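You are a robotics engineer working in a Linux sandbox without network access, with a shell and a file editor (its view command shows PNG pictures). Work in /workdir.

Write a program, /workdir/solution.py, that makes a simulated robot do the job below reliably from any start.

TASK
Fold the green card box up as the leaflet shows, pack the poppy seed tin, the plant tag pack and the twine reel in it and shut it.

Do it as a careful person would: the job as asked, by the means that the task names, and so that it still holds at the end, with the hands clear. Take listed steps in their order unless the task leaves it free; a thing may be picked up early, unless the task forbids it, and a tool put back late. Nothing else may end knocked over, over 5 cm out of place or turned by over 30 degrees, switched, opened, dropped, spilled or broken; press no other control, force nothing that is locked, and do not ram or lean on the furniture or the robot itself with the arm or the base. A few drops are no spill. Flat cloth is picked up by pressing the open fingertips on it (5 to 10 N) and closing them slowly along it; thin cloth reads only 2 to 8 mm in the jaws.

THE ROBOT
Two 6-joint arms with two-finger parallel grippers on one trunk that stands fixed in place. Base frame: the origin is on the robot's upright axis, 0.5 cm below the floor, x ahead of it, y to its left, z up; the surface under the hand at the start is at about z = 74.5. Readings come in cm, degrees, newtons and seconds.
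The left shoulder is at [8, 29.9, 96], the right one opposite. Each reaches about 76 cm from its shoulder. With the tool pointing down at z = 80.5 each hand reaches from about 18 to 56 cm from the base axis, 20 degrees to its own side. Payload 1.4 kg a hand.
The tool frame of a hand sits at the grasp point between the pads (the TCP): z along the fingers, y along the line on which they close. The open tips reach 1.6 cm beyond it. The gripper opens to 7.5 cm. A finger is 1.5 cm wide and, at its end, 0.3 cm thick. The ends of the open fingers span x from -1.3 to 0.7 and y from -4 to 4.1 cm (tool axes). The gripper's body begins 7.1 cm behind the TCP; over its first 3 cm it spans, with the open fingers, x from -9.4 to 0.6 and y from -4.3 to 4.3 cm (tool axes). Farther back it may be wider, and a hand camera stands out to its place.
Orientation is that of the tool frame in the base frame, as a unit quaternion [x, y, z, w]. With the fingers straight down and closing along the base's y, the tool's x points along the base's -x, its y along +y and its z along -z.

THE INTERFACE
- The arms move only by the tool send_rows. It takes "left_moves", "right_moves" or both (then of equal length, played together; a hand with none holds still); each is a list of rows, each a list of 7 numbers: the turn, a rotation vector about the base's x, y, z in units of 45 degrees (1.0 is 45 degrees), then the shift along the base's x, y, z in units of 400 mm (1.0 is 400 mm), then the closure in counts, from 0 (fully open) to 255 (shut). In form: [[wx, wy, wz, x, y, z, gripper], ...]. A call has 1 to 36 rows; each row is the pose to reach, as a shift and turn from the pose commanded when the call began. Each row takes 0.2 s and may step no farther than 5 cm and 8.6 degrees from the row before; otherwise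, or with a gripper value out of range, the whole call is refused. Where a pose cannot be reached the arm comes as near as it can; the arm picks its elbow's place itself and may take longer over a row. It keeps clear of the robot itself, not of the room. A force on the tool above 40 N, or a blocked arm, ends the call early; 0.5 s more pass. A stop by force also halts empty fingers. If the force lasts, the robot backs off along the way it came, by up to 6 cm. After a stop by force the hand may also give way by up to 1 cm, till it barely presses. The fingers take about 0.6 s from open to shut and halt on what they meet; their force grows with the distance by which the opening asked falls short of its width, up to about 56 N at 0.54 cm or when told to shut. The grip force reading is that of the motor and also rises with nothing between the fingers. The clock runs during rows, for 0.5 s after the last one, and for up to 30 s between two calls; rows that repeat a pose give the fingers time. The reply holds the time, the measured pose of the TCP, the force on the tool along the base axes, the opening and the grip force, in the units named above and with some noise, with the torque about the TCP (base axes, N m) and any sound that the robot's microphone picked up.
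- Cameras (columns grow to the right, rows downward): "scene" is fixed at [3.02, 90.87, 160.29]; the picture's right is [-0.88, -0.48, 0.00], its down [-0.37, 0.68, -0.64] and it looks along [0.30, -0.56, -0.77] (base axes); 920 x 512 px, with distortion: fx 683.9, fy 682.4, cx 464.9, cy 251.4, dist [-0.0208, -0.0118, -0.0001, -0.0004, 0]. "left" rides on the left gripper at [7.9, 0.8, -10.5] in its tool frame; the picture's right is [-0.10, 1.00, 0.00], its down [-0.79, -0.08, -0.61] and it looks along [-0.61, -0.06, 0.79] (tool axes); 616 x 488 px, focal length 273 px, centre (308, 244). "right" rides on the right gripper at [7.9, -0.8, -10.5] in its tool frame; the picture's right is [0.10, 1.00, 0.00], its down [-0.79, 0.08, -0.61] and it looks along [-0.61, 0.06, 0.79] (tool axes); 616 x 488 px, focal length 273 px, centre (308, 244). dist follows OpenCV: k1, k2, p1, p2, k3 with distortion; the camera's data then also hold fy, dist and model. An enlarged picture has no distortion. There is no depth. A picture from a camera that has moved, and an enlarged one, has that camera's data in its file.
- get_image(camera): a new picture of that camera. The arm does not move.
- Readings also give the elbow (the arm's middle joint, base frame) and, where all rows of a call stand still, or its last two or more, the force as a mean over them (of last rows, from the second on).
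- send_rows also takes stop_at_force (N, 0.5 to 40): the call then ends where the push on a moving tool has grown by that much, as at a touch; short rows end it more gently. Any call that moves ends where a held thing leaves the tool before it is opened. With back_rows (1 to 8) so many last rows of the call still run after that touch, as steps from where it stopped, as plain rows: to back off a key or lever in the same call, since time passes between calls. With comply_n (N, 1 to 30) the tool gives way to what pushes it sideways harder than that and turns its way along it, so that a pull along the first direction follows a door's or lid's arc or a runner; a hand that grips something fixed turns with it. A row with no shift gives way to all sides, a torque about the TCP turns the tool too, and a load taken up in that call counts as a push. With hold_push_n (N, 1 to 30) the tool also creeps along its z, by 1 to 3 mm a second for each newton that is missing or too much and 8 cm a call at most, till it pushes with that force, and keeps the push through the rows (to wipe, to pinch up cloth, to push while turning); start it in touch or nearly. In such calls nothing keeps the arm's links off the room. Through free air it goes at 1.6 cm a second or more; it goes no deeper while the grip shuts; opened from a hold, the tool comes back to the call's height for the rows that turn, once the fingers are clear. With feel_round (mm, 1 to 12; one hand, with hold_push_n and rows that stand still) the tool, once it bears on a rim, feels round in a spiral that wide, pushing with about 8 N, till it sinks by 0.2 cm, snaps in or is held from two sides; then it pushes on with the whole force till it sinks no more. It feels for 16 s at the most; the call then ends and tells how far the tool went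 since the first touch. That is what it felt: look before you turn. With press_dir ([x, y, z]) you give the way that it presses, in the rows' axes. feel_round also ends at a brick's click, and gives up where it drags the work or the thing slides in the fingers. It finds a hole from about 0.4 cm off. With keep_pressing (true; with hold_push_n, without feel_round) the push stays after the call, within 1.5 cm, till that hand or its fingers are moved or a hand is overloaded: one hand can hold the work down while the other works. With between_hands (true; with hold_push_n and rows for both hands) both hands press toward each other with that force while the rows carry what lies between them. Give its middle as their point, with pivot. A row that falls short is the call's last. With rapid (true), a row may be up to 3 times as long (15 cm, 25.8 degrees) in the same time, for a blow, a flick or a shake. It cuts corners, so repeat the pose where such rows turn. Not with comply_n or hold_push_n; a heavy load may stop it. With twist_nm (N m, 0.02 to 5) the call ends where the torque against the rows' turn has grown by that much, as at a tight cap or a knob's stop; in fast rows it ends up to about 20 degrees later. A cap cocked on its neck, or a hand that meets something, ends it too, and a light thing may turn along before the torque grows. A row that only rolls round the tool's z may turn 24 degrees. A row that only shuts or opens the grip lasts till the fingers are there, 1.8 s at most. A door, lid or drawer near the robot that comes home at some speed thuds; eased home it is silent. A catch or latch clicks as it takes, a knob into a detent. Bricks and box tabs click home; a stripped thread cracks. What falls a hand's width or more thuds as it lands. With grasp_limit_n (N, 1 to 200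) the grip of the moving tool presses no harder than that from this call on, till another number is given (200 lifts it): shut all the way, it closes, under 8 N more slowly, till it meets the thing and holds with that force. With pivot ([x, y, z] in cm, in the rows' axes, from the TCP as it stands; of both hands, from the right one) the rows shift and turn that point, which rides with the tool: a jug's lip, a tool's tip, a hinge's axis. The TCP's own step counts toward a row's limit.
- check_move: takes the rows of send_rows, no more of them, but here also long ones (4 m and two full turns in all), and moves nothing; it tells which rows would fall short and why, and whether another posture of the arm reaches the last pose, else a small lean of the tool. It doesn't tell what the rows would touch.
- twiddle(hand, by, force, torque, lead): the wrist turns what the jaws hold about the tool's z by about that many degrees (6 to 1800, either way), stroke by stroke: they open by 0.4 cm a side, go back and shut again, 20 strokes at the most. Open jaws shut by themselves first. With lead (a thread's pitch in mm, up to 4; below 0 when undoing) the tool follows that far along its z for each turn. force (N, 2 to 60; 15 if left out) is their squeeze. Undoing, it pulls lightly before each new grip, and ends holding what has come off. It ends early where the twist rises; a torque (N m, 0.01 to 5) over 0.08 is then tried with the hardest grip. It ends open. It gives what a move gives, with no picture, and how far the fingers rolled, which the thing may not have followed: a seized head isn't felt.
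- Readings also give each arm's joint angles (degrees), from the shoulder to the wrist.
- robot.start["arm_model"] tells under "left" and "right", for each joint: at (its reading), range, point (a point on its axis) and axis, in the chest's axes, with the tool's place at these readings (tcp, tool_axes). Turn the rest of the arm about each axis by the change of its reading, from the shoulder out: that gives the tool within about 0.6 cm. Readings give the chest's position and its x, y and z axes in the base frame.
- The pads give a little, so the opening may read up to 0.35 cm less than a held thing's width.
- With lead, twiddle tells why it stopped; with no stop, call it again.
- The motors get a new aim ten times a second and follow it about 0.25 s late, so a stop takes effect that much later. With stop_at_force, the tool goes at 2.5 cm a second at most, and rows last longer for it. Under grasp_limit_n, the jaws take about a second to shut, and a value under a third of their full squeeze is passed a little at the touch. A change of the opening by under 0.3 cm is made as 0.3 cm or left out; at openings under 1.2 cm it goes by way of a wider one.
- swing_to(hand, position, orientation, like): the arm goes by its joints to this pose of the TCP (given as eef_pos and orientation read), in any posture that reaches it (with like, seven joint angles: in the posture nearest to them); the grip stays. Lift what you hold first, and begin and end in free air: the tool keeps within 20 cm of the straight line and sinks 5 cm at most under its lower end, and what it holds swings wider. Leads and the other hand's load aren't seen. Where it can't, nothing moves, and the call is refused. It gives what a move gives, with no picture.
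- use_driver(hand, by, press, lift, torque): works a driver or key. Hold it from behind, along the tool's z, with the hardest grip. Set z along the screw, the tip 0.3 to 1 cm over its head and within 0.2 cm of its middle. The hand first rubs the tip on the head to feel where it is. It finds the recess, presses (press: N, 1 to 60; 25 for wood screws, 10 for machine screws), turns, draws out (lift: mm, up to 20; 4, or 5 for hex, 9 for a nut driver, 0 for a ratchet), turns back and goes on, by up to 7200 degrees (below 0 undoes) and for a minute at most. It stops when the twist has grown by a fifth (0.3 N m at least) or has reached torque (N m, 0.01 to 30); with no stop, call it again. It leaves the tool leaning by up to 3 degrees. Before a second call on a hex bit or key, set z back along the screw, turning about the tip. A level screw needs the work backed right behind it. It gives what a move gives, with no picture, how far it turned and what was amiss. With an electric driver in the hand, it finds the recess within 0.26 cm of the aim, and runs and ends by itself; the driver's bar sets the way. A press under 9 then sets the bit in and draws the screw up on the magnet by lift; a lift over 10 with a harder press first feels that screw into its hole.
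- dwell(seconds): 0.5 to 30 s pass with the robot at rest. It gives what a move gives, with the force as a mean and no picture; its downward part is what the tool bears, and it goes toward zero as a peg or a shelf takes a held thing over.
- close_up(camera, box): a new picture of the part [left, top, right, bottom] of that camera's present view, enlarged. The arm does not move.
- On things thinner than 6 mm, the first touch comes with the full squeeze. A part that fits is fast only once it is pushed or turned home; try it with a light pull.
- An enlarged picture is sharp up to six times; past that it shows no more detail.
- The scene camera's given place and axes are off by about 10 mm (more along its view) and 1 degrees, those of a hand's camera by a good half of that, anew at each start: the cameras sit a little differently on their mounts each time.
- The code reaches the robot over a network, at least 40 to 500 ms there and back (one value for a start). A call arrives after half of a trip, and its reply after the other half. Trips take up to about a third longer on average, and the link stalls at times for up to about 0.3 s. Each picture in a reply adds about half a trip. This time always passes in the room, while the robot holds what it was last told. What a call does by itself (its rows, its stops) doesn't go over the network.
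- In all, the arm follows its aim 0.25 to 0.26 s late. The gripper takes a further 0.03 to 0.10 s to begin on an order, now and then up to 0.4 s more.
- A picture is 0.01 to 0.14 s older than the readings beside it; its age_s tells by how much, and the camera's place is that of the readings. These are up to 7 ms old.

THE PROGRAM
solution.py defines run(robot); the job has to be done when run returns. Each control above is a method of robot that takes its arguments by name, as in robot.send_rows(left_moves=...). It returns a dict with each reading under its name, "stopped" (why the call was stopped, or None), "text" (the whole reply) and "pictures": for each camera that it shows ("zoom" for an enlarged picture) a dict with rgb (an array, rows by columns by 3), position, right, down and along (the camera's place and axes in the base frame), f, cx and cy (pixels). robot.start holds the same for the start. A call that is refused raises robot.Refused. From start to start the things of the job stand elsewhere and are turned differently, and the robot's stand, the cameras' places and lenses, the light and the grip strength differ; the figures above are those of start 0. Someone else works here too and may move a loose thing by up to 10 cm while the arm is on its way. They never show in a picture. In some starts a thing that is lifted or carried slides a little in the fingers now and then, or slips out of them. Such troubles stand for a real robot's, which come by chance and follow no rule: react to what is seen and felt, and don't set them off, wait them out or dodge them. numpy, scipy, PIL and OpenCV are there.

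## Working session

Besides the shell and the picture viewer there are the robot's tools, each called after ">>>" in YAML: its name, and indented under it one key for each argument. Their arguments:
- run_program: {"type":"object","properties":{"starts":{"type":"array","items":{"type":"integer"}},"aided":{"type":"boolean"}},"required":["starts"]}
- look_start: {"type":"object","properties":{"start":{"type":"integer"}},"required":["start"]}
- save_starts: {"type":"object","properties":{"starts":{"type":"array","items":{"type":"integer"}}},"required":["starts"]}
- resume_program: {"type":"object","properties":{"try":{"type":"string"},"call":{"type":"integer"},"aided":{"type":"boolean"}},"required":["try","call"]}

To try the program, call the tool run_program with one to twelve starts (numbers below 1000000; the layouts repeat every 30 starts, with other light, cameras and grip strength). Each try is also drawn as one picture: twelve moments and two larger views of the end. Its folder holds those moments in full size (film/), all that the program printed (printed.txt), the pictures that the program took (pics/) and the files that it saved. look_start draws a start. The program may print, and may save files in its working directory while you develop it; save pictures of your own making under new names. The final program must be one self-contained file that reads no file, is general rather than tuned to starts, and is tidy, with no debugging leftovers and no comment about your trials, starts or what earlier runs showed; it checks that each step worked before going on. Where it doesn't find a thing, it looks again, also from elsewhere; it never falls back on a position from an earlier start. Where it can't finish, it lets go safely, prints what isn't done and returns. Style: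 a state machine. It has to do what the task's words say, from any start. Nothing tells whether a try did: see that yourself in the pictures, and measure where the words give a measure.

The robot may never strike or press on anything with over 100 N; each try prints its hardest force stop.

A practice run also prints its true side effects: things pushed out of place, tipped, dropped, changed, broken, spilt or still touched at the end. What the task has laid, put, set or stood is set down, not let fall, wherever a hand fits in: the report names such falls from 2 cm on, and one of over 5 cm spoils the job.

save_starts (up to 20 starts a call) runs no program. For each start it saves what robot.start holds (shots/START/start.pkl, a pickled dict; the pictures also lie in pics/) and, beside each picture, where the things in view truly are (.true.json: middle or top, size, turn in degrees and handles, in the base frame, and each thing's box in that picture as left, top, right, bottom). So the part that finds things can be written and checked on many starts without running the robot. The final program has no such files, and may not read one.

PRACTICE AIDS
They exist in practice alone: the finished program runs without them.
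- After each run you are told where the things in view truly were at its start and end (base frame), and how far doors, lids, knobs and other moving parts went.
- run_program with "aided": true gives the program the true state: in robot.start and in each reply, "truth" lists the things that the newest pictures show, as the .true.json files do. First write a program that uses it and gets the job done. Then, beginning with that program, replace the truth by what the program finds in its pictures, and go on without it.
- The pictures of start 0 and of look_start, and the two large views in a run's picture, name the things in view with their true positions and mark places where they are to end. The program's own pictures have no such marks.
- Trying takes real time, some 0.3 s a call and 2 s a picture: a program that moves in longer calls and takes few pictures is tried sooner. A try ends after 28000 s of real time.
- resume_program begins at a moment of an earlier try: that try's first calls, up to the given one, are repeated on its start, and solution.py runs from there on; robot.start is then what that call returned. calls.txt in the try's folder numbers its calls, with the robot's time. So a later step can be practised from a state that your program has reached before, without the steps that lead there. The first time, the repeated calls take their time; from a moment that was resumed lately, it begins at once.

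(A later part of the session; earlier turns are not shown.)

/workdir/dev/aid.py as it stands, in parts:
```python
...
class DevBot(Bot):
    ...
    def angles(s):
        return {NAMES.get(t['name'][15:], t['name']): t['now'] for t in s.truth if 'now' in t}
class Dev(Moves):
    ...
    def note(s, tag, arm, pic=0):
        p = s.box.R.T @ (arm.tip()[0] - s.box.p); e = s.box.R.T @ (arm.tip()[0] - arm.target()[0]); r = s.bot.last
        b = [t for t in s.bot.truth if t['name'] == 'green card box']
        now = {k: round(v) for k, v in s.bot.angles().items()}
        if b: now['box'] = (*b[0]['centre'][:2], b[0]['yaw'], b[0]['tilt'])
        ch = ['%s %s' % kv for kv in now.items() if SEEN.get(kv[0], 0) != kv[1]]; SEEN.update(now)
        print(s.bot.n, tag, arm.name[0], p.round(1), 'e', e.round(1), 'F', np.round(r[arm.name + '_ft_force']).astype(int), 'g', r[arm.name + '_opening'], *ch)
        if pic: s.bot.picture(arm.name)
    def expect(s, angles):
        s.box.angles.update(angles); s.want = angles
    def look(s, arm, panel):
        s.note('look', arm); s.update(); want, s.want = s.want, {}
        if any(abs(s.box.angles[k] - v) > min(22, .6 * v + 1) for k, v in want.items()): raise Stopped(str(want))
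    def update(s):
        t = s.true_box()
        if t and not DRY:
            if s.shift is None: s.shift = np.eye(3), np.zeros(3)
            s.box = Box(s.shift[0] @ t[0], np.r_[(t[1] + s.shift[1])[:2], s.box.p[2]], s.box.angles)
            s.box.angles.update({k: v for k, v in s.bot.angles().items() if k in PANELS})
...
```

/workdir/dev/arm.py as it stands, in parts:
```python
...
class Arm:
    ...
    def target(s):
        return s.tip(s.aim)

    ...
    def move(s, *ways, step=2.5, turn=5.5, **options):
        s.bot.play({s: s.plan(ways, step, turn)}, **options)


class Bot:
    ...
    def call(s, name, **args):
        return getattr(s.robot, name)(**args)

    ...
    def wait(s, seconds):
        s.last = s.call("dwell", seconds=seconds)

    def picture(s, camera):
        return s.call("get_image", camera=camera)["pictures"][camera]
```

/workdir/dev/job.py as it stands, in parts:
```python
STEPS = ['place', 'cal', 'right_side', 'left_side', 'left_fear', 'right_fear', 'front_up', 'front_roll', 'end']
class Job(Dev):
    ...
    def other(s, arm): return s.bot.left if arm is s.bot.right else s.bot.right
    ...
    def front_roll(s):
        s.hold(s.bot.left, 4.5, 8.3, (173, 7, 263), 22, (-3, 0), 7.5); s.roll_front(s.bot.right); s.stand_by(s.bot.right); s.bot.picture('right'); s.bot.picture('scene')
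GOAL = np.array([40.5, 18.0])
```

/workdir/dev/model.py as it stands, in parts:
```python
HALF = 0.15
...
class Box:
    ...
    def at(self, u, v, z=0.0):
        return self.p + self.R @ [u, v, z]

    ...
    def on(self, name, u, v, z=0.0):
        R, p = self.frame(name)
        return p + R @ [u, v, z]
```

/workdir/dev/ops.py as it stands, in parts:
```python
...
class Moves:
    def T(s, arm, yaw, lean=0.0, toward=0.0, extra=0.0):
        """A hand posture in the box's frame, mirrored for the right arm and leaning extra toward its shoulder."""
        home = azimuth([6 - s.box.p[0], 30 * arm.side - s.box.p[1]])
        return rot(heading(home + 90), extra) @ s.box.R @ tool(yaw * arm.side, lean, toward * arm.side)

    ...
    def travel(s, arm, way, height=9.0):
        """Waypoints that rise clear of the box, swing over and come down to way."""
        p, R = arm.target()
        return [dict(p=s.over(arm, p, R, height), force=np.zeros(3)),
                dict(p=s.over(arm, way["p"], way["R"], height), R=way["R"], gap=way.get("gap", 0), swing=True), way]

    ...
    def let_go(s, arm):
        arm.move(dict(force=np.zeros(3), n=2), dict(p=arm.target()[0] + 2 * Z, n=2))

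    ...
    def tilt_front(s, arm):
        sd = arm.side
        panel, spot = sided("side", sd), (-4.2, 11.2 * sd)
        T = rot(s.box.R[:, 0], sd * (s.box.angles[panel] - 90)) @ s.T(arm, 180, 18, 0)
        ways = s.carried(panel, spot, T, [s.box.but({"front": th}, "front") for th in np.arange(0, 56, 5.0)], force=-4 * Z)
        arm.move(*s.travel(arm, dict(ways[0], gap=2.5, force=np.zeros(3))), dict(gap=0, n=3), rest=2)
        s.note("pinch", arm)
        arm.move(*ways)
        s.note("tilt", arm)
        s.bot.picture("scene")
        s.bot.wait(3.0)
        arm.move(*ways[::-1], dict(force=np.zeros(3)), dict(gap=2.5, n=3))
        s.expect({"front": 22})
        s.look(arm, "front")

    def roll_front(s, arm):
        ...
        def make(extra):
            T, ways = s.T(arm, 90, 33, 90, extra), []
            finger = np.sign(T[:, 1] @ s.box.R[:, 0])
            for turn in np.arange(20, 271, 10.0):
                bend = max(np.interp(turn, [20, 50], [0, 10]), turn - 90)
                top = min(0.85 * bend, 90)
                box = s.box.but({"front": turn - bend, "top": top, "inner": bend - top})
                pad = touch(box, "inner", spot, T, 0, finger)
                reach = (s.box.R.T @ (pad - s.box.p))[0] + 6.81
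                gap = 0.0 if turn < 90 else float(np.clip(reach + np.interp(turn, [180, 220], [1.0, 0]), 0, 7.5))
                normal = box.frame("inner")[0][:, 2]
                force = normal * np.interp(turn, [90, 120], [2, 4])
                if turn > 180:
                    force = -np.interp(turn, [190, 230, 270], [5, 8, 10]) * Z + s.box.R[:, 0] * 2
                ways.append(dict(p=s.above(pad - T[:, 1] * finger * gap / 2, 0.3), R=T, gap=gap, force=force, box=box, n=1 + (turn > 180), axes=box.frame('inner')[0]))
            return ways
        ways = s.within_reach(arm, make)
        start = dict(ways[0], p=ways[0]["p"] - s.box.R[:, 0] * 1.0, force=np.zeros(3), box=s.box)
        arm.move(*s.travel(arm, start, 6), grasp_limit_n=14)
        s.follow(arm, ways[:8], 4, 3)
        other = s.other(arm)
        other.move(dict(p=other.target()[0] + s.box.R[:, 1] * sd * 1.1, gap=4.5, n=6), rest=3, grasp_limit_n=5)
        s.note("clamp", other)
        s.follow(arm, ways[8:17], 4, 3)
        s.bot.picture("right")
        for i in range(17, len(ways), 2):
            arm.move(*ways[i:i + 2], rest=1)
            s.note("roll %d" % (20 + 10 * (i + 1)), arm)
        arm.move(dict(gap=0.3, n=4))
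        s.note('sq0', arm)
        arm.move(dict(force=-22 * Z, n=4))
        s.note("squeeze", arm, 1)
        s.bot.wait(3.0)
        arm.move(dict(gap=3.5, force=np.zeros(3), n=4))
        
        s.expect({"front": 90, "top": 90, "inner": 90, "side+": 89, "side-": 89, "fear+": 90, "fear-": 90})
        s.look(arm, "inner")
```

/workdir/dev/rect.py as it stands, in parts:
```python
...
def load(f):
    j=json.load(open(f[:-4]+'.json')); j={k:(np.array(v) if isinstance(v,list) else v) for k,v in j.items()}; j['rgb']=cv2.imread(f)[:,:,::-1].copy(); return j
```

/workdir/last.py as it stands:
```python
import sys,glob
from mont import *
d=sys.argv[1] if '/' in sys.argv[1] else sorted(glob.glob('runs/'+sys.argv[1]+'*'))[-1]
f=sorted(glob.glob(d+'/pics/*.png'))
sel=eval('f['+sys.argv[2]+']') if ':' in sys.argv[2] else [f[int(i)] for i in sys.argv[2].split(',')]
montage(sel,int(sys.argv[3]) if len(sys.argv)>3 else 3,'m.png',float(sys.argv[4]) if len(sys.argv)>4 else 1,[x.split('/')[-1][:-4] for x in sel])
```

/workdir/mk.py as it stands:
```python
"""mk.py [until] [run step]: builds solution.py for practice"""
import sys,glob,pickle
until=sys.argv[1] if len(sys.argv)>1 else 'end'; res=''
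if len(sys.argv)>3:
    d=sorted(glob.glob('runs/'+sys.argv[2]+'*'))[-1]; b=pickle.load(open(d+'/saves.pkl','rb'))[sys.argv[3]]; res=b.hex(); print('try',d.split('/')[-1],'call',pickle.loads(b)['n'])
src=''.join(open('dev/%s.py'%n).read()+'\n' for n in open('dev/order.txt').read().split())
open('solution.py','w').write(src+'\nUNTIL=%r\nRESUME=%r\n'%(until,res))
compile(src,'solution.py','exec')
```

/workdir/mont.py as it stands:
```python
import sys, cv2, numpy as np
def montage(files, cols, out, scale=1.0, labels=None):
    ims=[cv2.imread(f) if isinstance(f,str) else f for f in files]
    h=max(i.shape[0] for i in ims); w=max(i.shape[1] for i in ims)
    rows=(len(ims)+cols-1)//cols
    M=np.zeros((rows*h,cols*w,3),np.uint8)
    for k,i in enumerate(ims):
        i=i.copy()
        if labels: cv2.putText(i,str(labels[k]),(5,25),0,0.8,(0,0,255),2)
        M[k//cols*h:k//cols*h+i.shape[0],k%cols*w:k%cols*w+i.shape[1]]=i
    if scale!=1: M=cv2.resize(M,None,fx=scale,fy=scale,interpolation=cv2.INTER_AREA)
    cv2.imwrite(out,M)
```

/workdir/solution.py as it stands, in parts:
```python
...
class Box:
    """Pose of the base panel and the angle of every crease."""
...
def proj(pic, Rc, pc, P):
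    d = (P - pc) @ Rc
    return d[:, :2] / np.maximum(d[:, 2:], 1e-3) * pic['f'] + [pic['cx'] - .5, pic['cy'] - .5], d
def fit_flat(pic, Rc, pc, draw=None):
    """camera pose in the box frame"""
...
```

>>> resume_program:
  try: "035_start21"
  call: 116
  aided: true

```text
start 21: the program ran to its end; ended at 251 s after 21 calls; force stops 0; side effects: swap box is still touched; swap box inner is still touched; swap box left side is still touched; swap box left back ear is still touched; picture: runs/039_start21/film.png
truly, at the start (base frame, cm): green card box middle [43.7, 16.5, 74.0], turned -91.0 degrees; poppy seed tin middle [30.1, -10.3, 75.3], turned -90.0 degrees; green card box inside top [43.9, 16.5, 74.2], turned -91.0 degrees; plant tag pack middle [38.7, -10.3, 75.1], turned -86.0 degrees; twine reel middle [47.2, -10.2, 75.2], turned -90.0 degrees; green card box wall top middle [32.0, 16.7, 74.0], turned to -0.0 degrees (shut 90.0, open 0.0); green card box inner wall middle [29.4, 16.7, 74.0], turned to 0.0 degrees (shut 90.0, open 0.0); green card box front wall middle [34.7, 16.7, 74.0], turned to -0.0 degrees (shut 90.0, open 0.0); green card box right front ear middle [34.3, 4.7, 74.0], turned to -0.0 degrees (shut 90.0, open 0.0); green card box right side middle [43.6, 4.5, 74.0], turned to 0.0 degrees (shut 90.0, open 0.0); green card box left front ear middle [34.7, 28.7, 74.0], turned to -0.0 degrees (shut 90.0, open 0.0); goods tray middle [38.7, -10.3, 74.4], turned -90.0 degrees; green card box left side middle [43.9, 28.6, 74.0], turned to 0.0 degrees (shut 90.0, open 0.0); green card box back wall middle [52.8, 16.4, 74.0], turned to -0.0 degrees (shut 90.0, open 0.0); green card box right back ear middle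 [52.6, 4.4, 74.0], turned to 0.0 degrees (shut 90.0, open 0.0); green card box left back ear middle [52.9, 28.4, 74.0], turned to 0.0 degrees (shut 90.0, open 0.0)
truly, at the end (base frame, cm): green card box middle [41.3, 12.9, 74.0], turned -88.0 degrees; poppy seed tin middle [30.1, -10.3, 75.3], turned -90.0 degrees; twine reel middle [47.2, -10.2, 75.2], turned -90.0 degrees; green card box right front ear middle [35.1, 5.8, 76.5], turned to 89.5 degrees (shut 90.0, open 0.0); green card box left back ear middle [49.9, 22.5, 76.4], turned to 5.1 degrees (shut 90.0, open 0.0); green card box left side middle [40.9, 22.4, 76.4], turned to 91.9 degrees (shut 90.0, open 0.0); green card box front wall middle [34.5, 12.6, 76.4], turned to 88.7 degrees (shut 90.0, open 0.0); green card box inner wall middle [35.8, 12.7, 76.8], turned to 100.5 degrees (shut 90.0, open 0.0); green card box wall top middle [34.8, 12.6, 78.9], turned to 64.1 degrees (shut 90.0, open 0.0); green card box right side middle [41.6, 3.1, 76.4], turned to 88.1 degrees (shut 90.0, open 0.0); green card box back wall middle [50.3, 13.2, 74.0], turned to 0.0 degrees (shut 90.0, open 0.0); green card box left front ear middle [34.7, 19.3, 76.3], turned to 89.6 degrees (shut 90.0, open 0.0); green card box left lid wing middle [58.7, 24.4, 74.0], turned to 0.0 degrees (shut 90.0, open 0.0); green card box lid middle [58.8, 13.5, 74.0], turned to -0.0 degrees (shut 90.0, open 0.0); green card box right back ear middle [50.6, 3.4, 76.4], turned to -0.6 degrees (shut 90.0, open 0.0); goods tray middle [38.7, -10.3, 74.4], turned -90.0 degrees
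truly, parts that move: green card box wall top turns from 90 (shut) to 0 (open) degrees: -0 at the start, -0 to 72.9 on the way, 64.1 at the end; green card box inner wall turns from 90 (shut) to 0 (open) degrees: 0 at the start, 0 to 110.7 on the way, 100.5 at the end; green card box front wall turns from 90 (shut) to 0 (open) degrees: -0 at the start, -0 to 90.6 on the way, 88.7 at the end; green card box right front ear turns from 90 (shut) to 0 (open) degrees: -0 at the start, -0 to 104.3 on the way, 89.5 at the end; green card box right side turns from 90 (shut) to 0 (open) degrees: 0 at the start, 0 to 88.3 on the way, 88.1 at the end; green card box left front ear turns from 90 (shut) to 0 (open) degrees: -0 at the start, -0 to 90.1 on the way, 89.6 at the end; green card box left side turns from 90 (shut) to 0 (open) degrees: 0 at the start, 0 to 92 on the way, 91.9 at the end; green card box back wall turns from 90 (shut) to 0 (open) degrees: -0 at the start, -0 to -0 on the way, 0 at the end
== front_roll 116 t 213.5
122 clamp l [4.3 7.1 0.5] e [-0.2 -0.1 -0.3] F [ 2  4 24] g 5.38 bear+ 7 side+ 92 inner 6 fear- 85 top 7 front 79 fear+ 89 side- 69 bear- -1 box (41.2, 13.0, -88.0, 0)
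127 roll 200 r [-4.8 -5.4  3.5] e [ 0.3 -0.1 -0.4] F [-3 -1  6] g 4.5 fear- 93 bear+ 6 inner 44 top 72 side- 87 front 90 fear+ 90 box (41.3, 12.9, -88.0, 0)
TEXT 128 ['stopped in row 5 (right hand): left']
129 roll 220 r [-5.3 -5.6  2. ] e [-0.2 -0.3 -0.9] F [-1  2  7] g 3.46 fear- 92 bear+ 5 inner 71 front 89 side- 88
130 roll 240 r [-5.8 -6.1  0.5] e [-0.3 -0.8 -1.5] F [0 1 7] g 2.66 fear- 90 inner 86 top 73
131 roll 260 r [-5.9 -6.1  0.5] e [ 0.1 -0.8 -1.1] F [-1  0  9] g 2.21 inner 93 top 72
132 roll 280 r [-6.2 -6.2  0.5] e [ 0.1 -0.9 -1. ] F [1 1 8] g 1.66 inner 99 front 90
133 sq0 r [-6.4 -6.2  0.5] e [-0.  -0.9 -1. ] F [-1  2  8] g 1.3 inner 106 top 70
134 squeeze r [-7.1 -6.5  0.1] e [-0.8 -1.2 -1.4] F [ 1  2 20] g 0.92 inner 111 top 69
137 look r [-6.8 -5.9  0.9] e [-0.5 -0.6 -0.6] F [ 1 -2 -1] g 3.47 front 89 inner 103 top 65
FAIL front_roll Stopped("{'front': 90, 'top': 90, 'inner': 90, 'side+': 89, 'side-': 89, 'fear+': 90, 'fear-': 90}")
```

```bash
cd /workdir && python3 - <<'E'
s=open('dev/ops.py').read()
s=s.replace("[190, 230, 270], [5, 8, 10]","[190, 230, 270], [4.5, 5, 6]").replace("-22 * Z, n=4","-14 * Z, n=4")
s=s.replace('''        s.bot.picture("right")
''','''        s.note("over", arm)
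        other.move(dict(p=other.target()[0] + s.box.R[:, 1] * -sd * 0.5, gap=6.4, n=3), rest=1)
        s.note("free", arm)
''')
open('dev/ops.py','w').write(s)
E
python3 mk.py end 035 front_roll
```

```text
try 035_start21 call 116
```

>>> resume_program:
  try: "035_start21"
  call: 116
  aided: true

```text
start 21: the program ran to its end; ended at 250 s after 21 calls; force stops 0; side effects: swap box is still touched; swap box inner is still touched; picture: runs/040_start21/film.png
truly, at the start (base frame, cm): green card box middle [43.7, 16.5, 74.0], turned -91.0 degrees; poppy seed tin middle [30.1, -10.3, 75.3], turned -90.0 degrees; green card box inside top [43.9, 16.5, 74.2], turned -91.0 degrees; plant tag pack middle [38.7, -10.3, 75.1], turned -86.0 degrees; twine reel middle [47.2, -10.2, 75.2], turned -90.0 degrees; green card box wall top middle [32.0, 16.7, 74.0], turned to -0.0 degrees (shut 90.0, open 0.0); green card box inner wall middle [29.4, 16.7, 74.0], turned to 0.0 degrees (shut 90.0, open 0.0); green card box front wall middle [34.7, 16.7, 74.0], turned to -0.0 degrees (shut 90.0, open 0.0); green card box right front ear middle [34.3, 4.7, 74.0], turned to -0.0 degrees (shut 90.0, open 0.0); green card box right side middle [43.6, 4.5, 74.0], turned to 0.0 degrees (shut 90.0, open 0.0); green card box left front ear middle [34.7, 28.7, 74.0], turned to -0.0 degrees (shut 90.0, open 0.0); goods tray middle [38.7, -10.3, 74.4], turned -90.0 degrees; green card box left side middle [43.9, 28.6, 74.0], turned to 0.0 degrees (shut 90.0, open 0.0); green card box back wall middle [52.8, 16.4, 74.0], turned to -0.0 degrees (shut 90.0, open 0.0); green card box right back ear middle [52.6, 4.4, 74.0], turned to 0.0 degrees (shut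 90.0, open 0.0); green card box left back ear middle [52.9, 28.4, 74.0], turned to 0.0 degrees (shut 90.0, open 0.0)
truly, at the end (base frame, cm): green card box middle [41.3, 12.9, 74.0], turned -88.0 degrees; poppy seed tin middle [30.1, -10.3, 75.3], turned -90.0 degrees; twine reel middle [47.2, -10.2, 75.2], turned -90.0 degrees; green card box right front ear middle [35.2, 5.9, 76.4], turned to 89.5 degrees (shut 90.0, open 0.0); green card box left back ear middle [49.9, 22.9, 76.4], turned to 0.5 degrees (shut 90.0, open 0.0); green card box left side middle [40.9, 22.6, 76.4], turned to 89.8 degrees (shut 90.0, open 0.0); green card box inner wall middle [36.5, 12.7, 76.8], turned to 51.1 degrees (shut 90.0, open 0.0); green card box front wall middle [34.5, 12.7, 76.4], turned to 88.2 degrees (shut 90.0, open 0.0); green card box right side middle [41.6, 3.3, 76.4], turned to 89.8 degrees (shut 90.0, open 0.0); green card box wall top middle [34.8, 12.7, 78.7], turned to 94.9 degrees (shut 90.0, open 0.0); green card box back wall middle [50.3, 13.2, 74.0], turned to 0.0 degrees (shut 90.0, open 0.0); green card box left front ear middle [34.7, 19.4, 76.4], turned to 89.5 degrees (shut 90.0, open 0.0); green card box left lid wing middle [58.7, 24.5, 74.0], turned to 0.0 degrees (shut 90.0, open 0.0); green card box right back ear middle [50.6, 3.5, 76.4], turned to -0.6 degrees (shut 90.0, open 0.0); green card box lid middle [58.8, 13.5, 74.0], turned to -0.0 degrees (shut 90.0, open 0.0); goods tray middle [38.7, -10.3, 74.4], turned -90.0 degrees
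truly, parts that move: green card box wall top turns from 90 (shut) to 0 (open) degrees: -0 at the start, -0 to 98.3 on the way, 94.9 at the end; green card box inner wall turns from 90 (shut) to 0 (open) degrees: 0 at the start, 0 to 59.4 on the way, 51.1 at the end; green card box front wall turns from 90 (shut) to 0 (open) degrees: -0 at the start, -0 to 90.6 on the way, 88.2 at the end; green card box right front ear turns from 90 (shut) to 0 (open) degrees: -0 at the start, -0 to 104.3 on the way, 89.5 at the end; green card box right side turns from 90 (shut) to 0 (open) degrees: 0 at the start, 0 to 90.2 on the way, 89.8 at the end; green card box left front ear turns from 90 (shut) to 0 (open) degrees: -0 at the start, -0 to 90.1 on the way, 89.5 at the end; green card box left side turns from 90 (shut) to 0 (open) degrees: 0 at the start, 0 to 92 on the way, 89.8 at the end; green card box back wall turns from 90 (shut) to 0 (open) degrees: -0 at the start, -0 to -0 on the way, 0 at the end
== front_roll 116 t 213.5
122 clamp l [4.3 7.1 0.5] e [-0.2 -0.1 -0.3] F [ 2  4 24] g 5.38 bear+ 7 side+ 92 inner 6 fear- 85 top 7 front 79 fear+ 89 side- 69 bear- -1 box (41.2, 13.0, -88.0, 0)
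125 over r [-6.3 -5.5  5.3] e [-1.  -0.2 -0. ] F [-3 -1 10] g 5.13 fear- 102 bear+ 6 top 68 inner 26 front 90 side- 86 fear+ 90 box (41.3, 12.9, -88.0, 0)
126 free r [-6.3 -5.5  5.2] e [-1.  -0.2 -0.1] F [-3 -1  8] g 5.13 fear- 101 bear+ 0 top 71 side- 87
127 roll 200 r [-4.7 -5.6  3.4] e [ 0.4 -0.3 -0.6] F [-1  1  5] g 4.5 fear- 94 side+ 90 inner 24 top 91 side- 90
128 roll 220 r [-5.1 -5.6  3. ] e [-0.1 -0.3  0.1] F [-2 -1  8] g 3.58 fear- 90 top 98 inner 28
TEXT 129 ['stopped in row 5 (right hand): left']
130 roll 240 r [-5.6 -5.4  2.4] e [-0.2 -0.1  0.4] F [-4 -3 10] g 2.61 inner 50
131 roll 260 r [-5.9 -5.4  2. ] e [ 0.2 -0.1  0.5] F [-1 -1 12] g 2.18 inner 59 top 97
132 roll 280 r [-5.9 -5.3  2.1] e [ 0.4 -0.   0.6] F [1 0 8] g 2.18
133 sq0 r [-5.9 -5.3  2.1] e [ 0.5 -0.   0.7] F [0 1 9] g 2.16
134 squeeze r [-6.3 -5.3  1.9] e [ 0.  -0.   0.5] F [ 0  0 17] g 2.14
137 look r [-5.7 -5.5  1.8] e [ 0.6 -0.2  0.3] F [1 0 1] g 3.56 inner 51 front 88 top 95
FAIL front_roll Stopped("{'front': 90, 'top': 90, 'inner': 90, 'side+': 89, 'side-': 89, 'fear+': 90, 'fear-': 90}")
```

```bash
cd /workdir && python3 - <<'E'
s=open('dev/ops.py').read()
free='''        other.move(dict(p=other.target()[0] + s.box.R[:, 1] * -sd * 0.5, gap=6.4, n=3), rest=1)
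        s.note("free", arm)
'''
s=s.replace(free,'')
s=s.replace("        s.note('sq0', arm)\n","        s.note('sq0', arm)\n"+free).replace("-14 * Z, n=4","-20 * Z, n=4")
s=s.replace('''        s.note("squeeze", arm, 1)
''','''        s.note("press", arm)
        arm.move(dict(gap=0, n=6), grasp_limit_n=35)
        s.note("squeeze", arm)
''')
open('dev/ops.py','w').write(s)
E
python3 mk.py end 035 front_roll
```

```text
try 035_start21 call 116
```

>>> resume_program:
  try: "035_start21"
  call: 116
  aided: true

```text
start 21: the program ran to its end; ended at 256 s after 23 calls; force stops 0; side effects: swap box is still touched; swap box inner is still touched; picture: runs/041_start21/film.png
truly, at the start (base frame, cm): green card box middle [43.7, 16.5, 74.0], turned -91.0 degrees; poppy seed tin middle [30.1, -10.3, 75.3], turned -90.0 degrees; green card box inside top [43.9, 16.5, 74.2], turned -91.0 degrees; plant tag pack middle [38.7, -10.3, 75.1], turned -86.0 degrees; twine reel middle [47.2, -10.2, 75.2], turned -90.0 degrees; green card box wall top middle [32.0, 16.7, 74.0], turned to -0.0 degrees (shut 90.0, open 0.0); green card box inner wall middle [29.4, 16.7, 74.0], turned to 0.0 degrees (shut 90.0, open 0.0); green card box front wall middle [34.7, 16.7, 74.0], turned to -0.0 degrees (shut 90.0, open 0.0); green card box right front ear middle [34.3, 4.7, 74.0], turned to -0.0 degrees (shut 90.0, open 0.0); green card box right side middle [43.6, 4.5, 74.0], turned to 0.0 degrees (shut 90.0, open 0.0); green card box left front ear middle [34.7, 28.7, 74.0], turned to -0.0 degrees (shut 90.0, open 0.0); goods tray middle [38.7, -10.3, 74.4], turned -90.0 degrees; green card box left side middle [43.9, 28.6, 74.0], turned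 to 0.0 degrees (shut 90.0, open 0.0); green card box back wall middle [52.8, 16.4, 74.0], turned to -0.0 degrees (shut 90.0, open 0.0); green card box right back ear middle [52.6, 4.4, 74.0], turned to 0.0 degrees (shut 90.0, open 0.0); green card box left back ear middle [52.9, 28.4, 74.0], turned to 0.0 degrees (shut 90.0, open 0.0)
truly, at the end (base frame, cm): green card box middle [41.3, 12.8, 74.0], turned -88.0 degrees; poppy seed tin middle [30.1, -10.3, 75.3], turned -90.0 degrees; twine reel middle [47.2, -10.2, 75.2], turned -90.0 degrees; green card box right front ear middle [35.2, 5.8, 76.5], turned to 89.5 degrees (shut 90.0, open 0.0); green card box left back ear middle [49.9, 22.8, 76.4], turned to 0.7 degrees (shut 90.0, open 0.0); green card box left side middle [40.9, 22.6, 76.4], turned to 88.0 degrees (shut 90.0, open 0.0); green card box front wall middle [34.6, 12.6, 76.4], turned to 88.7 degrees (shut 90.0, open 0.0); green card box inner wall middle [35.8, 12.6, 76.8], turned to 100.9 degrees (shut 90.0, open 0.0); green card box wall top middle [34.8, 12.6, 78.9], turned to 63.4 degrees (shut 90.0, open 0.0); green card box right side middle [41.6, 3.1, 76.4], turned to 88.0 degrees (shut 90.0, open 0.0); green card box back wall middle [50.3, 13.1, 74.0], turned to 0.0 degrees (shut 90.0, open 0.0); green card box left front ear middle [34.7, 19.4, 76.5], turned to 89.5 degrees (shut 90.0, open 0.0); green card box left lid wing middle [58.7, 24.4, 74.0], turned to 0.0 degrees (shut 90.0, open 0.0); green card box lid middle [58.8, 13.4, 74.0], turned to -0.0 degrees (shut 90.0, open 0.0); green card box right back ear middle [50.6, 3.4, 76.4], turned to -0.6 degrees (shut 90.0, open 0.0); goods tray middle [38.7, -10.3, 74.4], turned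 -90.0 degrees
truly, parts that move: green card box wall top turns from 90 (shut) to 0 (open) degrees: -0 at the start, -0 to 72 on the way, 63.4 at the end; green card box inner wall turns from 90 (shut) to 0 (open) degrees: 0 at the start, 0 to 110.8 on the way, 100.9 at the end; green card box front wall turns from 90 (shut) to 0 (open) degrees: -0 at the start, -0 to 90.6 on the way, 88.7 at the end; green card box right front ear turns from 90 (shut) to 0 (open) degrees: -0 at the start, -0 to 104.1 on the way, 89.5 at the end; green card box right side turns from 90 (shut) to 0 (open) degrees: 0 at the start, 0 to 88.3 on the way, 88 at the end; green card box left front ear turns from 90 (shut) to 0 (open) degrees: -0 at the start, -0 to 90.1 on the way, 89.5 at the end; green card box left side turns from 90 (shut) to 0 (open) degrees: 0 at the start, 0 to 92 on the way, 88 at the end; green card box back wall turns from 90 (shut) to 0 (open) degrees: -0 at the start, -0 to -0 on the way, 0 at the end
== front_roll 116 t 213.5
122 clamp l [4.2 7.1 0.5] e [-0.3 -0.1 -0.3] F [ 2  4 24] g 5.38 bear+ 7 side+ 92 inner 6 fear- 85 top 7 front 79 fear+ 89 side- 69 bear- -1 box (41.2, 13.0, -88.0, 0)
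125 over r [-6.3 -5.5  5.2] e [-1.  -0.2 -0. ] F [-5 -2 10] g 5.11 fear- 102 bear+ 6 top 68 inner 27 front 90 side- 86 fear+ 90 box (41.3, 12.9, -88.0, 0)
126 roll 200 r [-4.7 -5.3  3.7] e [ 0.3 -0.  -0.3] F [-3 -1  7] g 4.5 fear- 93 inner 43 top 72 side- 87
127 roll 220 r [-5.1 -5.3  3.3] e [-0.1 -0.   0.5] F [-3  0 10] g 3.73 inner 54
TEXT 128 ['stopped in row 5 (right hand): left']
129 roll 240 r [-5.7 -5.2  2.4] e [-0.2  0.1  0.4] F [-3 -1 10] g 2.59 fear- 91 bear+ 5 inner 79 side- 88
TEXT 130 ['stopped in row 5 (right hand): left']
131 roll 260 r [-6.2 -5.3  1.2] e [-0.2 -0.  -0.3] F [-1  1  8] g 1.48 fear- 90 bear+ 4 inner 101
TEXT 132 ['stopped in row 3 (right hand): left']
133 roll 280 r [-6.4 -5.4  1.1] e [-0.  -0.1 -0.4] F [0 2 3] g 0.9 bear+ 5 inner 111 top 69
134 sq0 r [-6.4 -5.5  1. ] e [-0.1 -0.2 -0.4] F [0 1 6] g 0.88 box (41.3, 12.8, -88.0, 0)
135 free r [-6.4 -5.4  1. ] e [-0.1 -0.1 -0.4] F [0 2 5] g 0.88 bear+ 1
136 press r [-7.  -5.8  0.7] e [-0.7 -0.5 -0.8] F [ 2  2 16] g 0.88
137 squeeze r [-7.  -5.8  0.7] e [-0.7 -0.5 -0.8] F [ 1  3 18] g 0.86
139 look r [-6.8 -5.7  0.9] e [-0.5 -0.4 -0.6] F [ 2  1 -1] g 3.47 side+ 88 front 89 inner 103 top 64
FAIL front_roll Stopped("{'front': 90, 'top': 90, 'inner': 90, 'side+': 89, 'side-': 89, 'fear+': 90, 'fear-': 90}")
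```

```bash
cd /workdir && python3 - <<'E'
s=open('dev/ops.py').read()
free='''        other.move(dict(p=other.target()[0] + s.box.R[:, 1] * -sd * 0.5, gap=6.4, n=3), rest=1)
        s.note("free", arm)
'''
s=s.replace(free,'')
s=s.replace('        s.note("over", arm)\n',free)
a=s.index("        arm.move(dict(gap=0.3, n=4))"); b=s.index('        s.bot.wait(3.0)\n        arm.move(dict(gap=3.5')
s=s[:a]+'''        for limit in (22, 30, 40, 200):
            arm.move(dict(gap=0, n=6), grasp_limit_n=limit)
            s.note("squeeze %s" % s.bot.last[arm.name + "_gripper_force"], arm)
'''+s[b:]
open('dev/ops.py','w').write(s)
E
python3 mk.py end 035 front_roll
```

```text
try 035_start21 call 116
```

>>> resume_program:
  try: "035_start21"
  call: 116
  aided: true

```text
start 21: the program ran to its end; ended at 260 s after 25 calls; force stops 0; side effects: swap box is still touched; swap box left back ear is still touched; picture: runs/042_start21/film.png
truly, at the start (base frame, cm): green card box middle [43.7, 16.5, 74.0], turned -91.0 degrees; poppy seed tin middle [30.1, -10.3, 75.3], turned -90.0 degrees; green card box inside top [43.9, 16.5, 74.2], turned -91.0 degrees; plant tag pack middle [38.7, -10.3, 75.1], turned -86.0 degrees; twine reel middle [47.2, -10.2, 75.2], turned -90.0 degrees; green card box wall top middle [32.0, 16.7, 74.0], turned to -0.0 degrees (shut 90.0, open 0.0); green card box inner wall middle [29.4, 16.7, 74.0], turned to 0.0 degrees (shut 90.0, open 0.0); green card box front wall middle [34.7, 16.7, 74.0], turned to -0.0 degrees (shut 90.0, open 0.0); green card box right front ear middle [34.3, 4.7, 74.0], turned to -0.0 degrees (shut 90.0, open 0.0); green card box right side middle [43.6, 4.5, 74.0], turned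 to 0.0 degrees (shut 90.0, open 0.0); green card box left front ear middle [34.7, 28.7, 74.0], turned to -0.0 degrees (shut 90.0, open 0.0); goods tray middle [38.7, -10.3, 74.4], turned -90.0 degrees; green card box left side middle [43.9, 28.6, 74.0], turned to 0.0 degrees (shut 90.0, open 0.0); green card box back wall middle [52.8, 16.4, 74.0], turned to -0.0 degrees (shut 90.0, open 0.0); green card box right back ear middle [52.6, 4.4, 74.0], turned to 0.0 degrees (shut 90.0, open 0.0); green card box left back ear middle [52.9, 28.4, 74.0], turned to 0.0 degrees (shut 90.0, open 0.0)
truly, at the end (base frame, cm): green card box middle [41.3, 12.9, 74.0], turned -88.0 degrees; poppy seed tin middle [30.1, -10.3, 75.3], turned -90.0 degrees; green card box inside top [41.4, 12.9, 74.2], turned -88.0 degrees; plant tag pack middle [38.7, -10.3, 75.1], turned -86.0 degrees; twine reel middle [47.2, -10.2, 75.2], turned -90.0 degrees; green card box left back ear middle [49.9, 23.2, 76.4], turned to 1.0 degrees (shut 90.0, open 0.0); green card box left side middle [40.9, 22.9, 76.4], turned to 81.7 degrees (shut 90.0, open 0.0); green card box back wall middle [50.3, 13.2, 74.0], turned to 0.0 degrees (shut 90.0, open 0.0); green card box left front ear middle [34.2, 19.8, 76.8], turned to 80.8 degrees (shut 90.0, open 0.0); green card box left lid wing middle [58.7, 24.5, 74.0], turned to 0.0 degrees (shut 90.0, open 0.0); green card box inner wall middle [34.0, 12.6, 79.2], turned to 49.6 degrees (shut 90.0, open 0.0); green card box lid middle [58.8, 13.5, 74.0], turned to -0.0 degrees (shut 90.0, open 0.0); green card box front wall middle [33.1, 12.6, 75.9], turned to 51.4 degrees (shut 90.0, open 0.0); goods tray middle [38.7, -10.3, 74.4], turned -90.0 degrees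; green card box wall top middle [31.8, 12.6, 78.0], turned to 56.3 degrees (shut 90.0, open 0.0); green card box right side middle [41.6, 2.9, 76.4], turned to 80.6 degrees (shut 90.0, open 0.0)
truly, parts that move: green card box wall top turns from 90 (shut) to 0 (open) degrees: -0 at the start, -0 to 98.3 on the way, 56.3 at the end; green card box inner wall turns from 90 (shut) to 0 (open) degrees: 0 at the start, 0 to 89.1 on the way, 49.6 at the end; green card box front wall turns from 90 (shut) to 0 (open) degrees: -0 at the start, -0 to 90.6 on the way, 51.4 at the end; green card box right front ear turns from 90 (shut) to 0 (open) degrees: -0 at the start, -0 to 104.3 on the way, 79.9 at the end; green card box right side turns from 90 (shut) to 0 (open) degrees: 0 at the start, 0 to 90.2 on the way, 80.6 at the end; green card box left front ear turns from 90 (shut) to 0 (open) degrees: -0 at the start, -0 to 90.1 on the way, 80.8 at the end; green card box left side turns from 90 (shut) to 0 (open) degrees: 0 at the start, 0 to 92 on the way, 81.7 at the end; green card box back wall turns from 90 (shut) to 0 (open) degrees: -0 at the start, -0 to -0 on the way, 0 at the end
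== front_roll 116 t 213.5
122 clamp l [4.3 7.1 0.5] e [-0.2 -0.1 -0.3] F [ 2  4 24] g 5.38 bear+ 7 side+ 92 inner 6 fear- 85 top 7 front 79 fear+ 89 side- 69 bear- -1 box (41.2, 13.0, -88.0, 0)
126 free r [-6.3 -5.5  5.2] e [-1.  -0.2 -0.1] F [-3 -1  8] g 5.13 fear- 101 bear+ 0 top 71 inner 26 front 90 side- 87 fear+ 90 box (41.3, 12.9, -88.0, 0)
127 roll 200 r [-4.7 -5.6  3.4] e [ 0.4 -0.3 -0.6] F [-1  1  5] g 4.5 fear- 94 side+ 90 inner 24 top 91 side- 90
128 roll 220 r [-5.1 -5.6  3. ] e [-0.1 -0.3  0.1] F [-2 -1  8] g 3.58 fear- 90 top 98 inner 28
TEXT 129 ['stopped in row 5 (right hand): left']
130 roll 240 r [-5.6 -5.4  2.4] e [-0.2 -0.1  0.4] F [-4 -3 10] g 2.61 inner 50
131 roll 260 r [-5.9 -5.4  2. ] e [ 0.2 -0.1  0.5] F [-1 -1 12] g 2.18 inner 59 top 97
132 roll 280 r [-5.9 -5.3  2.1] e [ 0.4 -0.   0.7] F [0 0 8] g 2.16
133 squeeze 19.3 r [-5.9 -5.3  2.1] e [ 0.4 -0.   0.6] F [0 0 9] g 2.11 inner 61 top 96
134 squeeze 26.6 r [-5.9 -5.4  2.1] e [ 0.4 -0.1  0.7] F [0 0 9] g 1.93 side+ 89 inner 70 top 90 side- 89
135 squeeze 31.1 r [-5.9 -5.4  2.1] e [ 0.4 -0.1  0.7] F [-2 -4 10] g 1.89 inner 72 top 88
136 squeeze 49.2 r [-6.  -5.4  2.1] e [ 0.3 -0.1  0.7] F [-2 -1  9] g 1.66 inner 85 top 80
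138 look r [-5.8 -5.3  2.2] e [0.6 0.  0.8] F [2 1 2] g 3.49 fear- 89 side+ 88 inner 70 front 87 top 76 side- 88 fear+ 89
== end 141 t 259.3
```

```bash
cd /workdir && python3 - <<'E'
s=open('dev/ops.py').read()
free='''        other.move(dict(p=other.target()[0] + s.box.R[:, 1] * -sd * 0.5, gap=6.4, n=3), rest=1)
        s.note("free", arm)
'''
a=s.index(free)
s=s[:a]+'''        arm.move(*ways[17:], dict(gap=0.3, n=4))
        s.note("squeeze", arm)
        s.box.angles.update({"front": 90, "top": 70, "inner": 110, "side+": 89, "side-": 89, "fear+": 90, "fear-": 90})
        other.move(dict(p=other.target()[0] + s.box.R[:, 1] * -sd * 0.5, gap=6.4, n=3), rest=1)
        s.let_go(other)

    def lock_front(s, arm):
        other = s.other(arm)
        arm.move(*s.travel(arm, dict(p=s.box.at(-2, 5, 6), R=s.T(arm, 70, 30, 60), gap=7.5)), rest=1)
        s.bot.picture(arm.name)
        s.bot.call("close_up", camera=arm.name, box=[160, 60, 460, 300])
        other.move(dict(gap=0, force=-3 * Z, n=3), grasp_limit_n=9)
        p = s.box.on("top", -12.04, 6.0, -HALF)
        arm.move(*s.travel(arm, dict(p=p + 0.5 * Z, R=s.T(arm, 160, 25, 90), gap=0), 6), rest=1)
        s.note("above", arm, 1)
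        for f in (5, 12, 20, 28):
            arm.move(dict(p=p, force=-f * Z, n=3), rest=1)
            s.note("press", arm)
        s.bot.wait(2.0)
        s.let_go(arm)
        other.move(dict(gap=3.5, force=np.zeros(3), n=4))
        s.expect({"front": 90, "top": 90, "inner": 90})
        s.look(other, "inner")
'''
open('dev/ops.py','w').write(s)
s=open('dev/job.py').read()
s=s.replace("'front_roll', 'end'","'front_roll', 'front_lock', 'end'").replace("s.roll_front(s.bot.right); s.stand_by","s.roll_front(s.bot.right)\n    def front_lock(s):\n        s.lock_front(s.bot.left); s.stand_by")
open('dev/job.py','w').write(s)
E
python3 mk.py end 035 front_roll; python3 dev/dry.py 40.5 13 2 front_lock
```

```text
try 035_start21 call 116
front_lock ikl 20.2 r.finger/fear- 0.0 r.finger/front 0.0 r.finger/top 0.1 r.finger/inner 0.1 -far 1.2 ikr 30.2 l.finger/top 0.3 l.finger/inner 0.3 l.finger/fear+ 0.4 l.finger/front 0.3
time 239
```

>>> resume_program:
  try: "035_start21"
  call: 116
  aided: true

```text
start 21: the program ran to its end; ended at 262 s after 25 calls; force stops 0; side effects: swap box front is still touched; swap box inner is still touched; picture: runs/043_start21/film.png
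truly, at the start (base frame, cm): green card box middle [43.7, 16.5, 74.0], turned -91.0 degrees; poppy seed tin middle [30.1, -10.3, 75.3], turned -90.0 degrees; green card box inside top [43.9, 16.5, 74.2], turned -91.0 degrees; plant tag pack middle [38.7, -10.3, 75.1], turned -86.0 degrees; twine reel middle [47.2, -10.2, 75.2], turned -90.0 degrees; green card box wall top middle [32.0, 16.7, 74.0], turned to -0.0 degrees (shut 90.0, open 0.0); green card box inner wall middle [29.4, 16.7, 74.0], turned to 0.0 degrees (shut 90.0, open 0.0); green card box front wall middle [34.7, 16.7, 74.0], turned to -0.0 degrees (shut 90.0, open 0.0); green card box right front ear middle [34.3, 4.7, 74.0], turned to -0.0 degrees (shut 90.0, open 0.0); green card box right side middle [43.6, 4.5, 74.0], turned to 0.0 degrees (shut 90.0, open 0.0); green card box left front ear middle [34.7, 28.7, 74.0], turned to -0.0 degrees (shut 90.0, open 0.0); goods tray middle [38.7, -10.3, 74.4], turned -90.0 degrees; green card box left side middle [43.9, 28.6, 74.0], turned to 0.0 degrees (shut 90.0, open 0.0); green card box back wall middle [52.8, 16.4, 74.0], turned to -0.0 degrees (shut 90.0, open 0.0); green card box right back ear middle [52.6, 4.4, 74.0], turned to 0.0 degrees (shut 90.0, open 0.0); green card box left back ear middle [52.9, 28.4, 74.0], turned to 0.0 degrees (shut 90.0, open 0.0)
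truly, at the end (base frame, cm): green card box middle [40.5, 12.9, 74.0], turned -88.0 degrees; poppy seed tin middle [30.1, -10.3, 75.3], turned -90.0 degrees; green card box inside top [40.7, 12.9, 74.2], turned -88.0 degrees; plant tag pack middle [38.7, -10.3, 75.1], turned -86.0 degrees; twine reel middle [47.2, -10.2, 75.2], turned -90.0 degrees; green card box right front ear middle [34.4, 5.9, 76.5], turned to 89.3 degrees (shut 90.0, open 0.0); green card box inner wall middle [35.5, 12.7, 77.3], turned to 91.7 degrees (shut 90.0, open 0.0); green card box front wall middle [33.7, 12.7, 76.4], turned to 86.9 degrees (shut 90.0, open 0.0); green card box wall top middle [33.9, 12.7, 79.0], turned to 55.2 degrees (shut 90.0, open 0.0); green card box right side middle [40.8, 3.2, 76.4], turned to 87.9 degrees (shut 90.0, open 0.0); green card box left side middle [40.2, 22.6, 76.4], turned to 87.9 degrees (shut 90.0, open 0.0); green card box right back ear middle [49.8, 3.5, 76.4], turned to -0.6 degrees (shut 90.0, open 0.0); green card box left back ear middle [49.1, 22.9, 76.4], turned to 0.5 degrees (shut 90.0, open 0.0); green card box back wall middle [49.5, 13.2, 74.0], turned to 0.0 degrees (shut 90.0, open 0.0); goods tray middle [38.7, -10.3, 74.4], turned -90.0 degrees; green card box lid middle [58.0, 13.5, 74.0], turned to 0.0 degrees (shut 90.0, open 0.0)
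truly, parts that move: green card box wall top turns from 90 (shut) to 0 (open) degrees: -0 at the start, -0 to 69.7 on the way, 55.2 at the end; green card box inner wall turns from 90 (shut) to 0 (open) degrees: 0 at the start, 0 to 111.3 on the way, 91.7 at the end; green card box front wall turns from 90 (shut) to 0 (open) degrees: -0 at the start, -0 to 90.6 on the way, 86.9 at the end; green card box right front ear turns from 90 (shut) to 0 (open) degrees: -0 at the start, -0 to 104.3 on the way, 89.3 at the end; green card box right side turns from 90 (shut) to 0 (open) degrees: 0 at the start, 0 to 88.3 on the way, 87.9 at the end; green card box left front ear turns from 90 (shut) to 0 (open) degrees: -0 at the start, -0 to 90.1 on the way, 89.3 at the end; green card box left side turns from 90 (shut) to 0 (open) degrees: 0 at the start, 0 to 92 on the way, 87.9 at the end; green card box back wall turns from 90 (shut) to 0 (open) degrees: -0 at the start, -0 to -0 on the way, 0 at the end
== front_roll 116 t 213.5
122 clamp l [4.3 7.1 0.5] e [-0.2 -0.1 -0.3] F [ 2  4 24] g 5.36 bear+ 7 side+ 92 inner 6 fear- 85 top 7 front 79 fear+ 89 side- 69 bear- -1 box (41.2, 13.0, -88.0, 0)
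126 squeeze r [-6.4 -5.2  1.5] e [-0.1  0.1  0.1] F [-2  0  7] g 0.86 fear- 90 bear+ 6 inner 110 front 90 top 70 side- 88 fear+ 90 box (41.3, 12.9, -88.0, 0)
== front_lock 128 t 239.9
133 above l [-5.9  6.1  5.3] e [ 0.2  0.1 -0.2] F [0 1 1] g 0.76 inner 111 bear+ 0
135 press l [-5.6  6.4  4.2] e [ 0.5  0.4 -0.9] F [1 0 1] g 0.0 top 69
136 press l [-5.5  7.3  2.8] e [ 0.5  1.3 -2.3] F [1 0 3] g 0.0 box (41.2, 12.9, -88.0, 0)
137 press l [-5.5  7.6  2.4] e [ 0.5  1.6 -2.7] F [ 1 -2 11] g 0.0
138 press l [-5.5  7.6  1.9] e [ 0.6  1.6 -3.2] F [ 2 -3 15] g 0.0 side+ 88 box (41.2, 13.0, -88.0, 0)
141 look r [-6.2 -5.   1.7] e [0.1 0.3 0.3] F [1 2 0] g 3.53 fear- 89 inner 92 front 87 top 55 fear+ 89 box (40.5, 12.9, -88.0, 0)
FAIL front_lock Stopped("{'front': 90, 'top': 90, 'inner': 90}")
```

```bash
cd /workdir && python3 last.py 043 : 3 0.9
```

```text
(no output)
```

View /workdir/m.png

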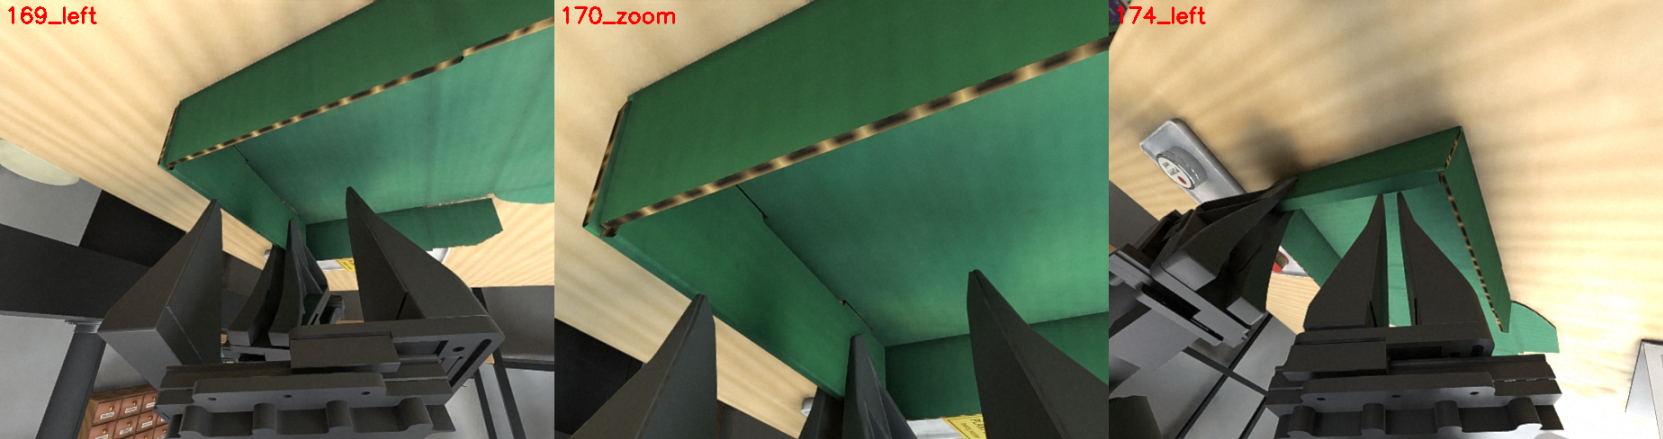

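```bash
cd /workdir && ls runs/028_start21/pics runs/027*/pics runs/02[0-6]*/pics 2>/dev/null | head -40; cat dev/rect.py; python3 - <<'E'
import json
for t in json.load(open('shots/21/pics/000_scene.true.json')) if 0 else []: print(t)
import glob
f=glob.glob('shots/21/**/*scene*.true.json',recursive=True)[0]
d=json.load(open(f))
for t in (d if isinstance(d,list) else d.get('things',d)):
    if any(k in t['name'] for k in ('inner','top','front wall','right front ear','inside')) or t['name']=='green card box': print(t)
E
```

```text
runs/020_start17/pics:
056_zoom.json
056_zoom.png
061_zoom.json
061_zoom.png
064_zoom.json
064_zoom.png

runs/023_start17/pics:
000_left.json
000_left.png
000_right.json
000_right.png
000_scene.json
000_scene.png

runs/028_start21/pics:
000_left.json
000_left.png
000_right.json
000_right.png
000_scene.json
000_scene.png
013_left.json
013_left.png
016_left.json
016_left.png
018_left.json
018_left.png
021_left.json
021_left.png
024_right.json
024_right.png
027_right.json
027_right.png
029_right.json
029_right.png
032_right.json
032_right.png
import json,cv2,numpy as np
def load(f):
    j=json.load(open(f[:-4]+'.json')); j={k:(np.array(v) if isinstance(v,list) else v) for k,v in j.items()}; j['rgb']=cv2.imread(f)[:,:,::-1].copy(); return j
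{'name': 'green card box', 'centre': [43.7, 16.5, 74.0], 'size': [19.3, 13.3, 0.3], 'yaw': -91.0, 'tilt': 0, 'foot_top_z': [73.9, 74.2], 'box': [400, 217, 524, 341]}
{'name': 'green card box inside', 'top': [43.9, 16.5, 74.2], 'size': [16.6, 9.6], 'yaw': -91.0}
{'name': 'green card box wall top', 'centre': [32.0, 16.7, 74.0], 'moves': 'turns', 'axis': [0.01, 1.0, 0.0], 'pivot': [32.4, 16.7, 74.0], 'now': -0.0, 'shut_open': [90.0, 0.0], 'box': [472, 290, 557, 363]}
{'name': 'green card box inner wall', 'centre': [29.4, 16.7, 74.0], 'handles': [[27.9, 16.7, 74.0]], 'moves': 'turns', 'axis': [0.01, 1.0, 0.0], 'pivot': [31.7, 16.7, 74.0], 'now': 0.0, 'shut_open': [90.0, 0.0], 'box': [474, 292, 573, 383]}
{'name': 'green card box front wall', 'centre': [34.7, 16.7, 74.0], 'moves': 'turns', 'axis': [0.01, 1.0, 0.0], 'pivot': [37.1, 16.6, 74.0], 'now': -0.0, 'shut_open': [90.0, 0.0], 'box': [451, 275, 556, 362]}
{'name': 'green card box right front ear', 'centre': [34.3, 4.7, 74.0], 'handles': [[32.1, 5.1, 74.0]], 'moves': 'turns', 'axis': [0.01, 1.0, 0.0], 'pivot': [37.3, 4.6, 74.0], 'now': -0.0, 'shut_open': [90.0, 0.0], 'box': [543, 258, 573, 292]}
```

```bash
cd /workdir && cat > /tmp/r.py <<'E'
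exec(open('solution.py').read()); exec(open('dev/rect.py').read())
L=pickle.load(open('runs/028_start21/log.pkl','rb')); S=pickle.load(open('runs/028_start21/saves.pkl','rb')); st=pickle.loads(S['right_side']); box=Box(*st['box'])
out=[]
for f in ('016_left','013_left','027_right','029_right'):
    pic=load('runs/028_start21/pics/%s.png'%f); Rc=np.array([pic['right'],pic['down'],pic['along']]).T; pc=np.array(pic['position'])
    R,p,n,rms,_=fit_flat(pic,box.R.T@Rc,box.R.T@(pc-box.p)); print(f,p.round(1),n,rms)
    u,v=np.meshgrid(np.arange(-5,-7.5,-.02),np.arange(11,-11,-.02),indexing='ij')
    x,_=proj(pic,R,p,np.c_[u.ravel(),v.ravel(),0*u.ravel()+.15]); im=cv2.remap(pic['rgb'][...,::-1],x[:,0].reshape(u.shape).astype('f4'),x[:,1].reshape(u.shape).astype('f4'),cv2.INTER_CUBIC)
    for uu in (-5.5,-6,-6.5,-7): im[int(round((-5-uu)/.02)),::6]=(0,0,255)
    out.append(im)
cv2.imwrite('m.png',np.vstack(out))
E
python3 /tmp/r.py
```

```text
016_left [-10.6   9.4  17.4] 209 0.33368218666260946
013_left [-4.1 16.2 17.9] 179 0.15956530243308914
027_right [-10.6 -11.1  17.8] 223 0.283233892942581
029_right [-7.8  4.7 18.7] 174 0.1953111487148159
```

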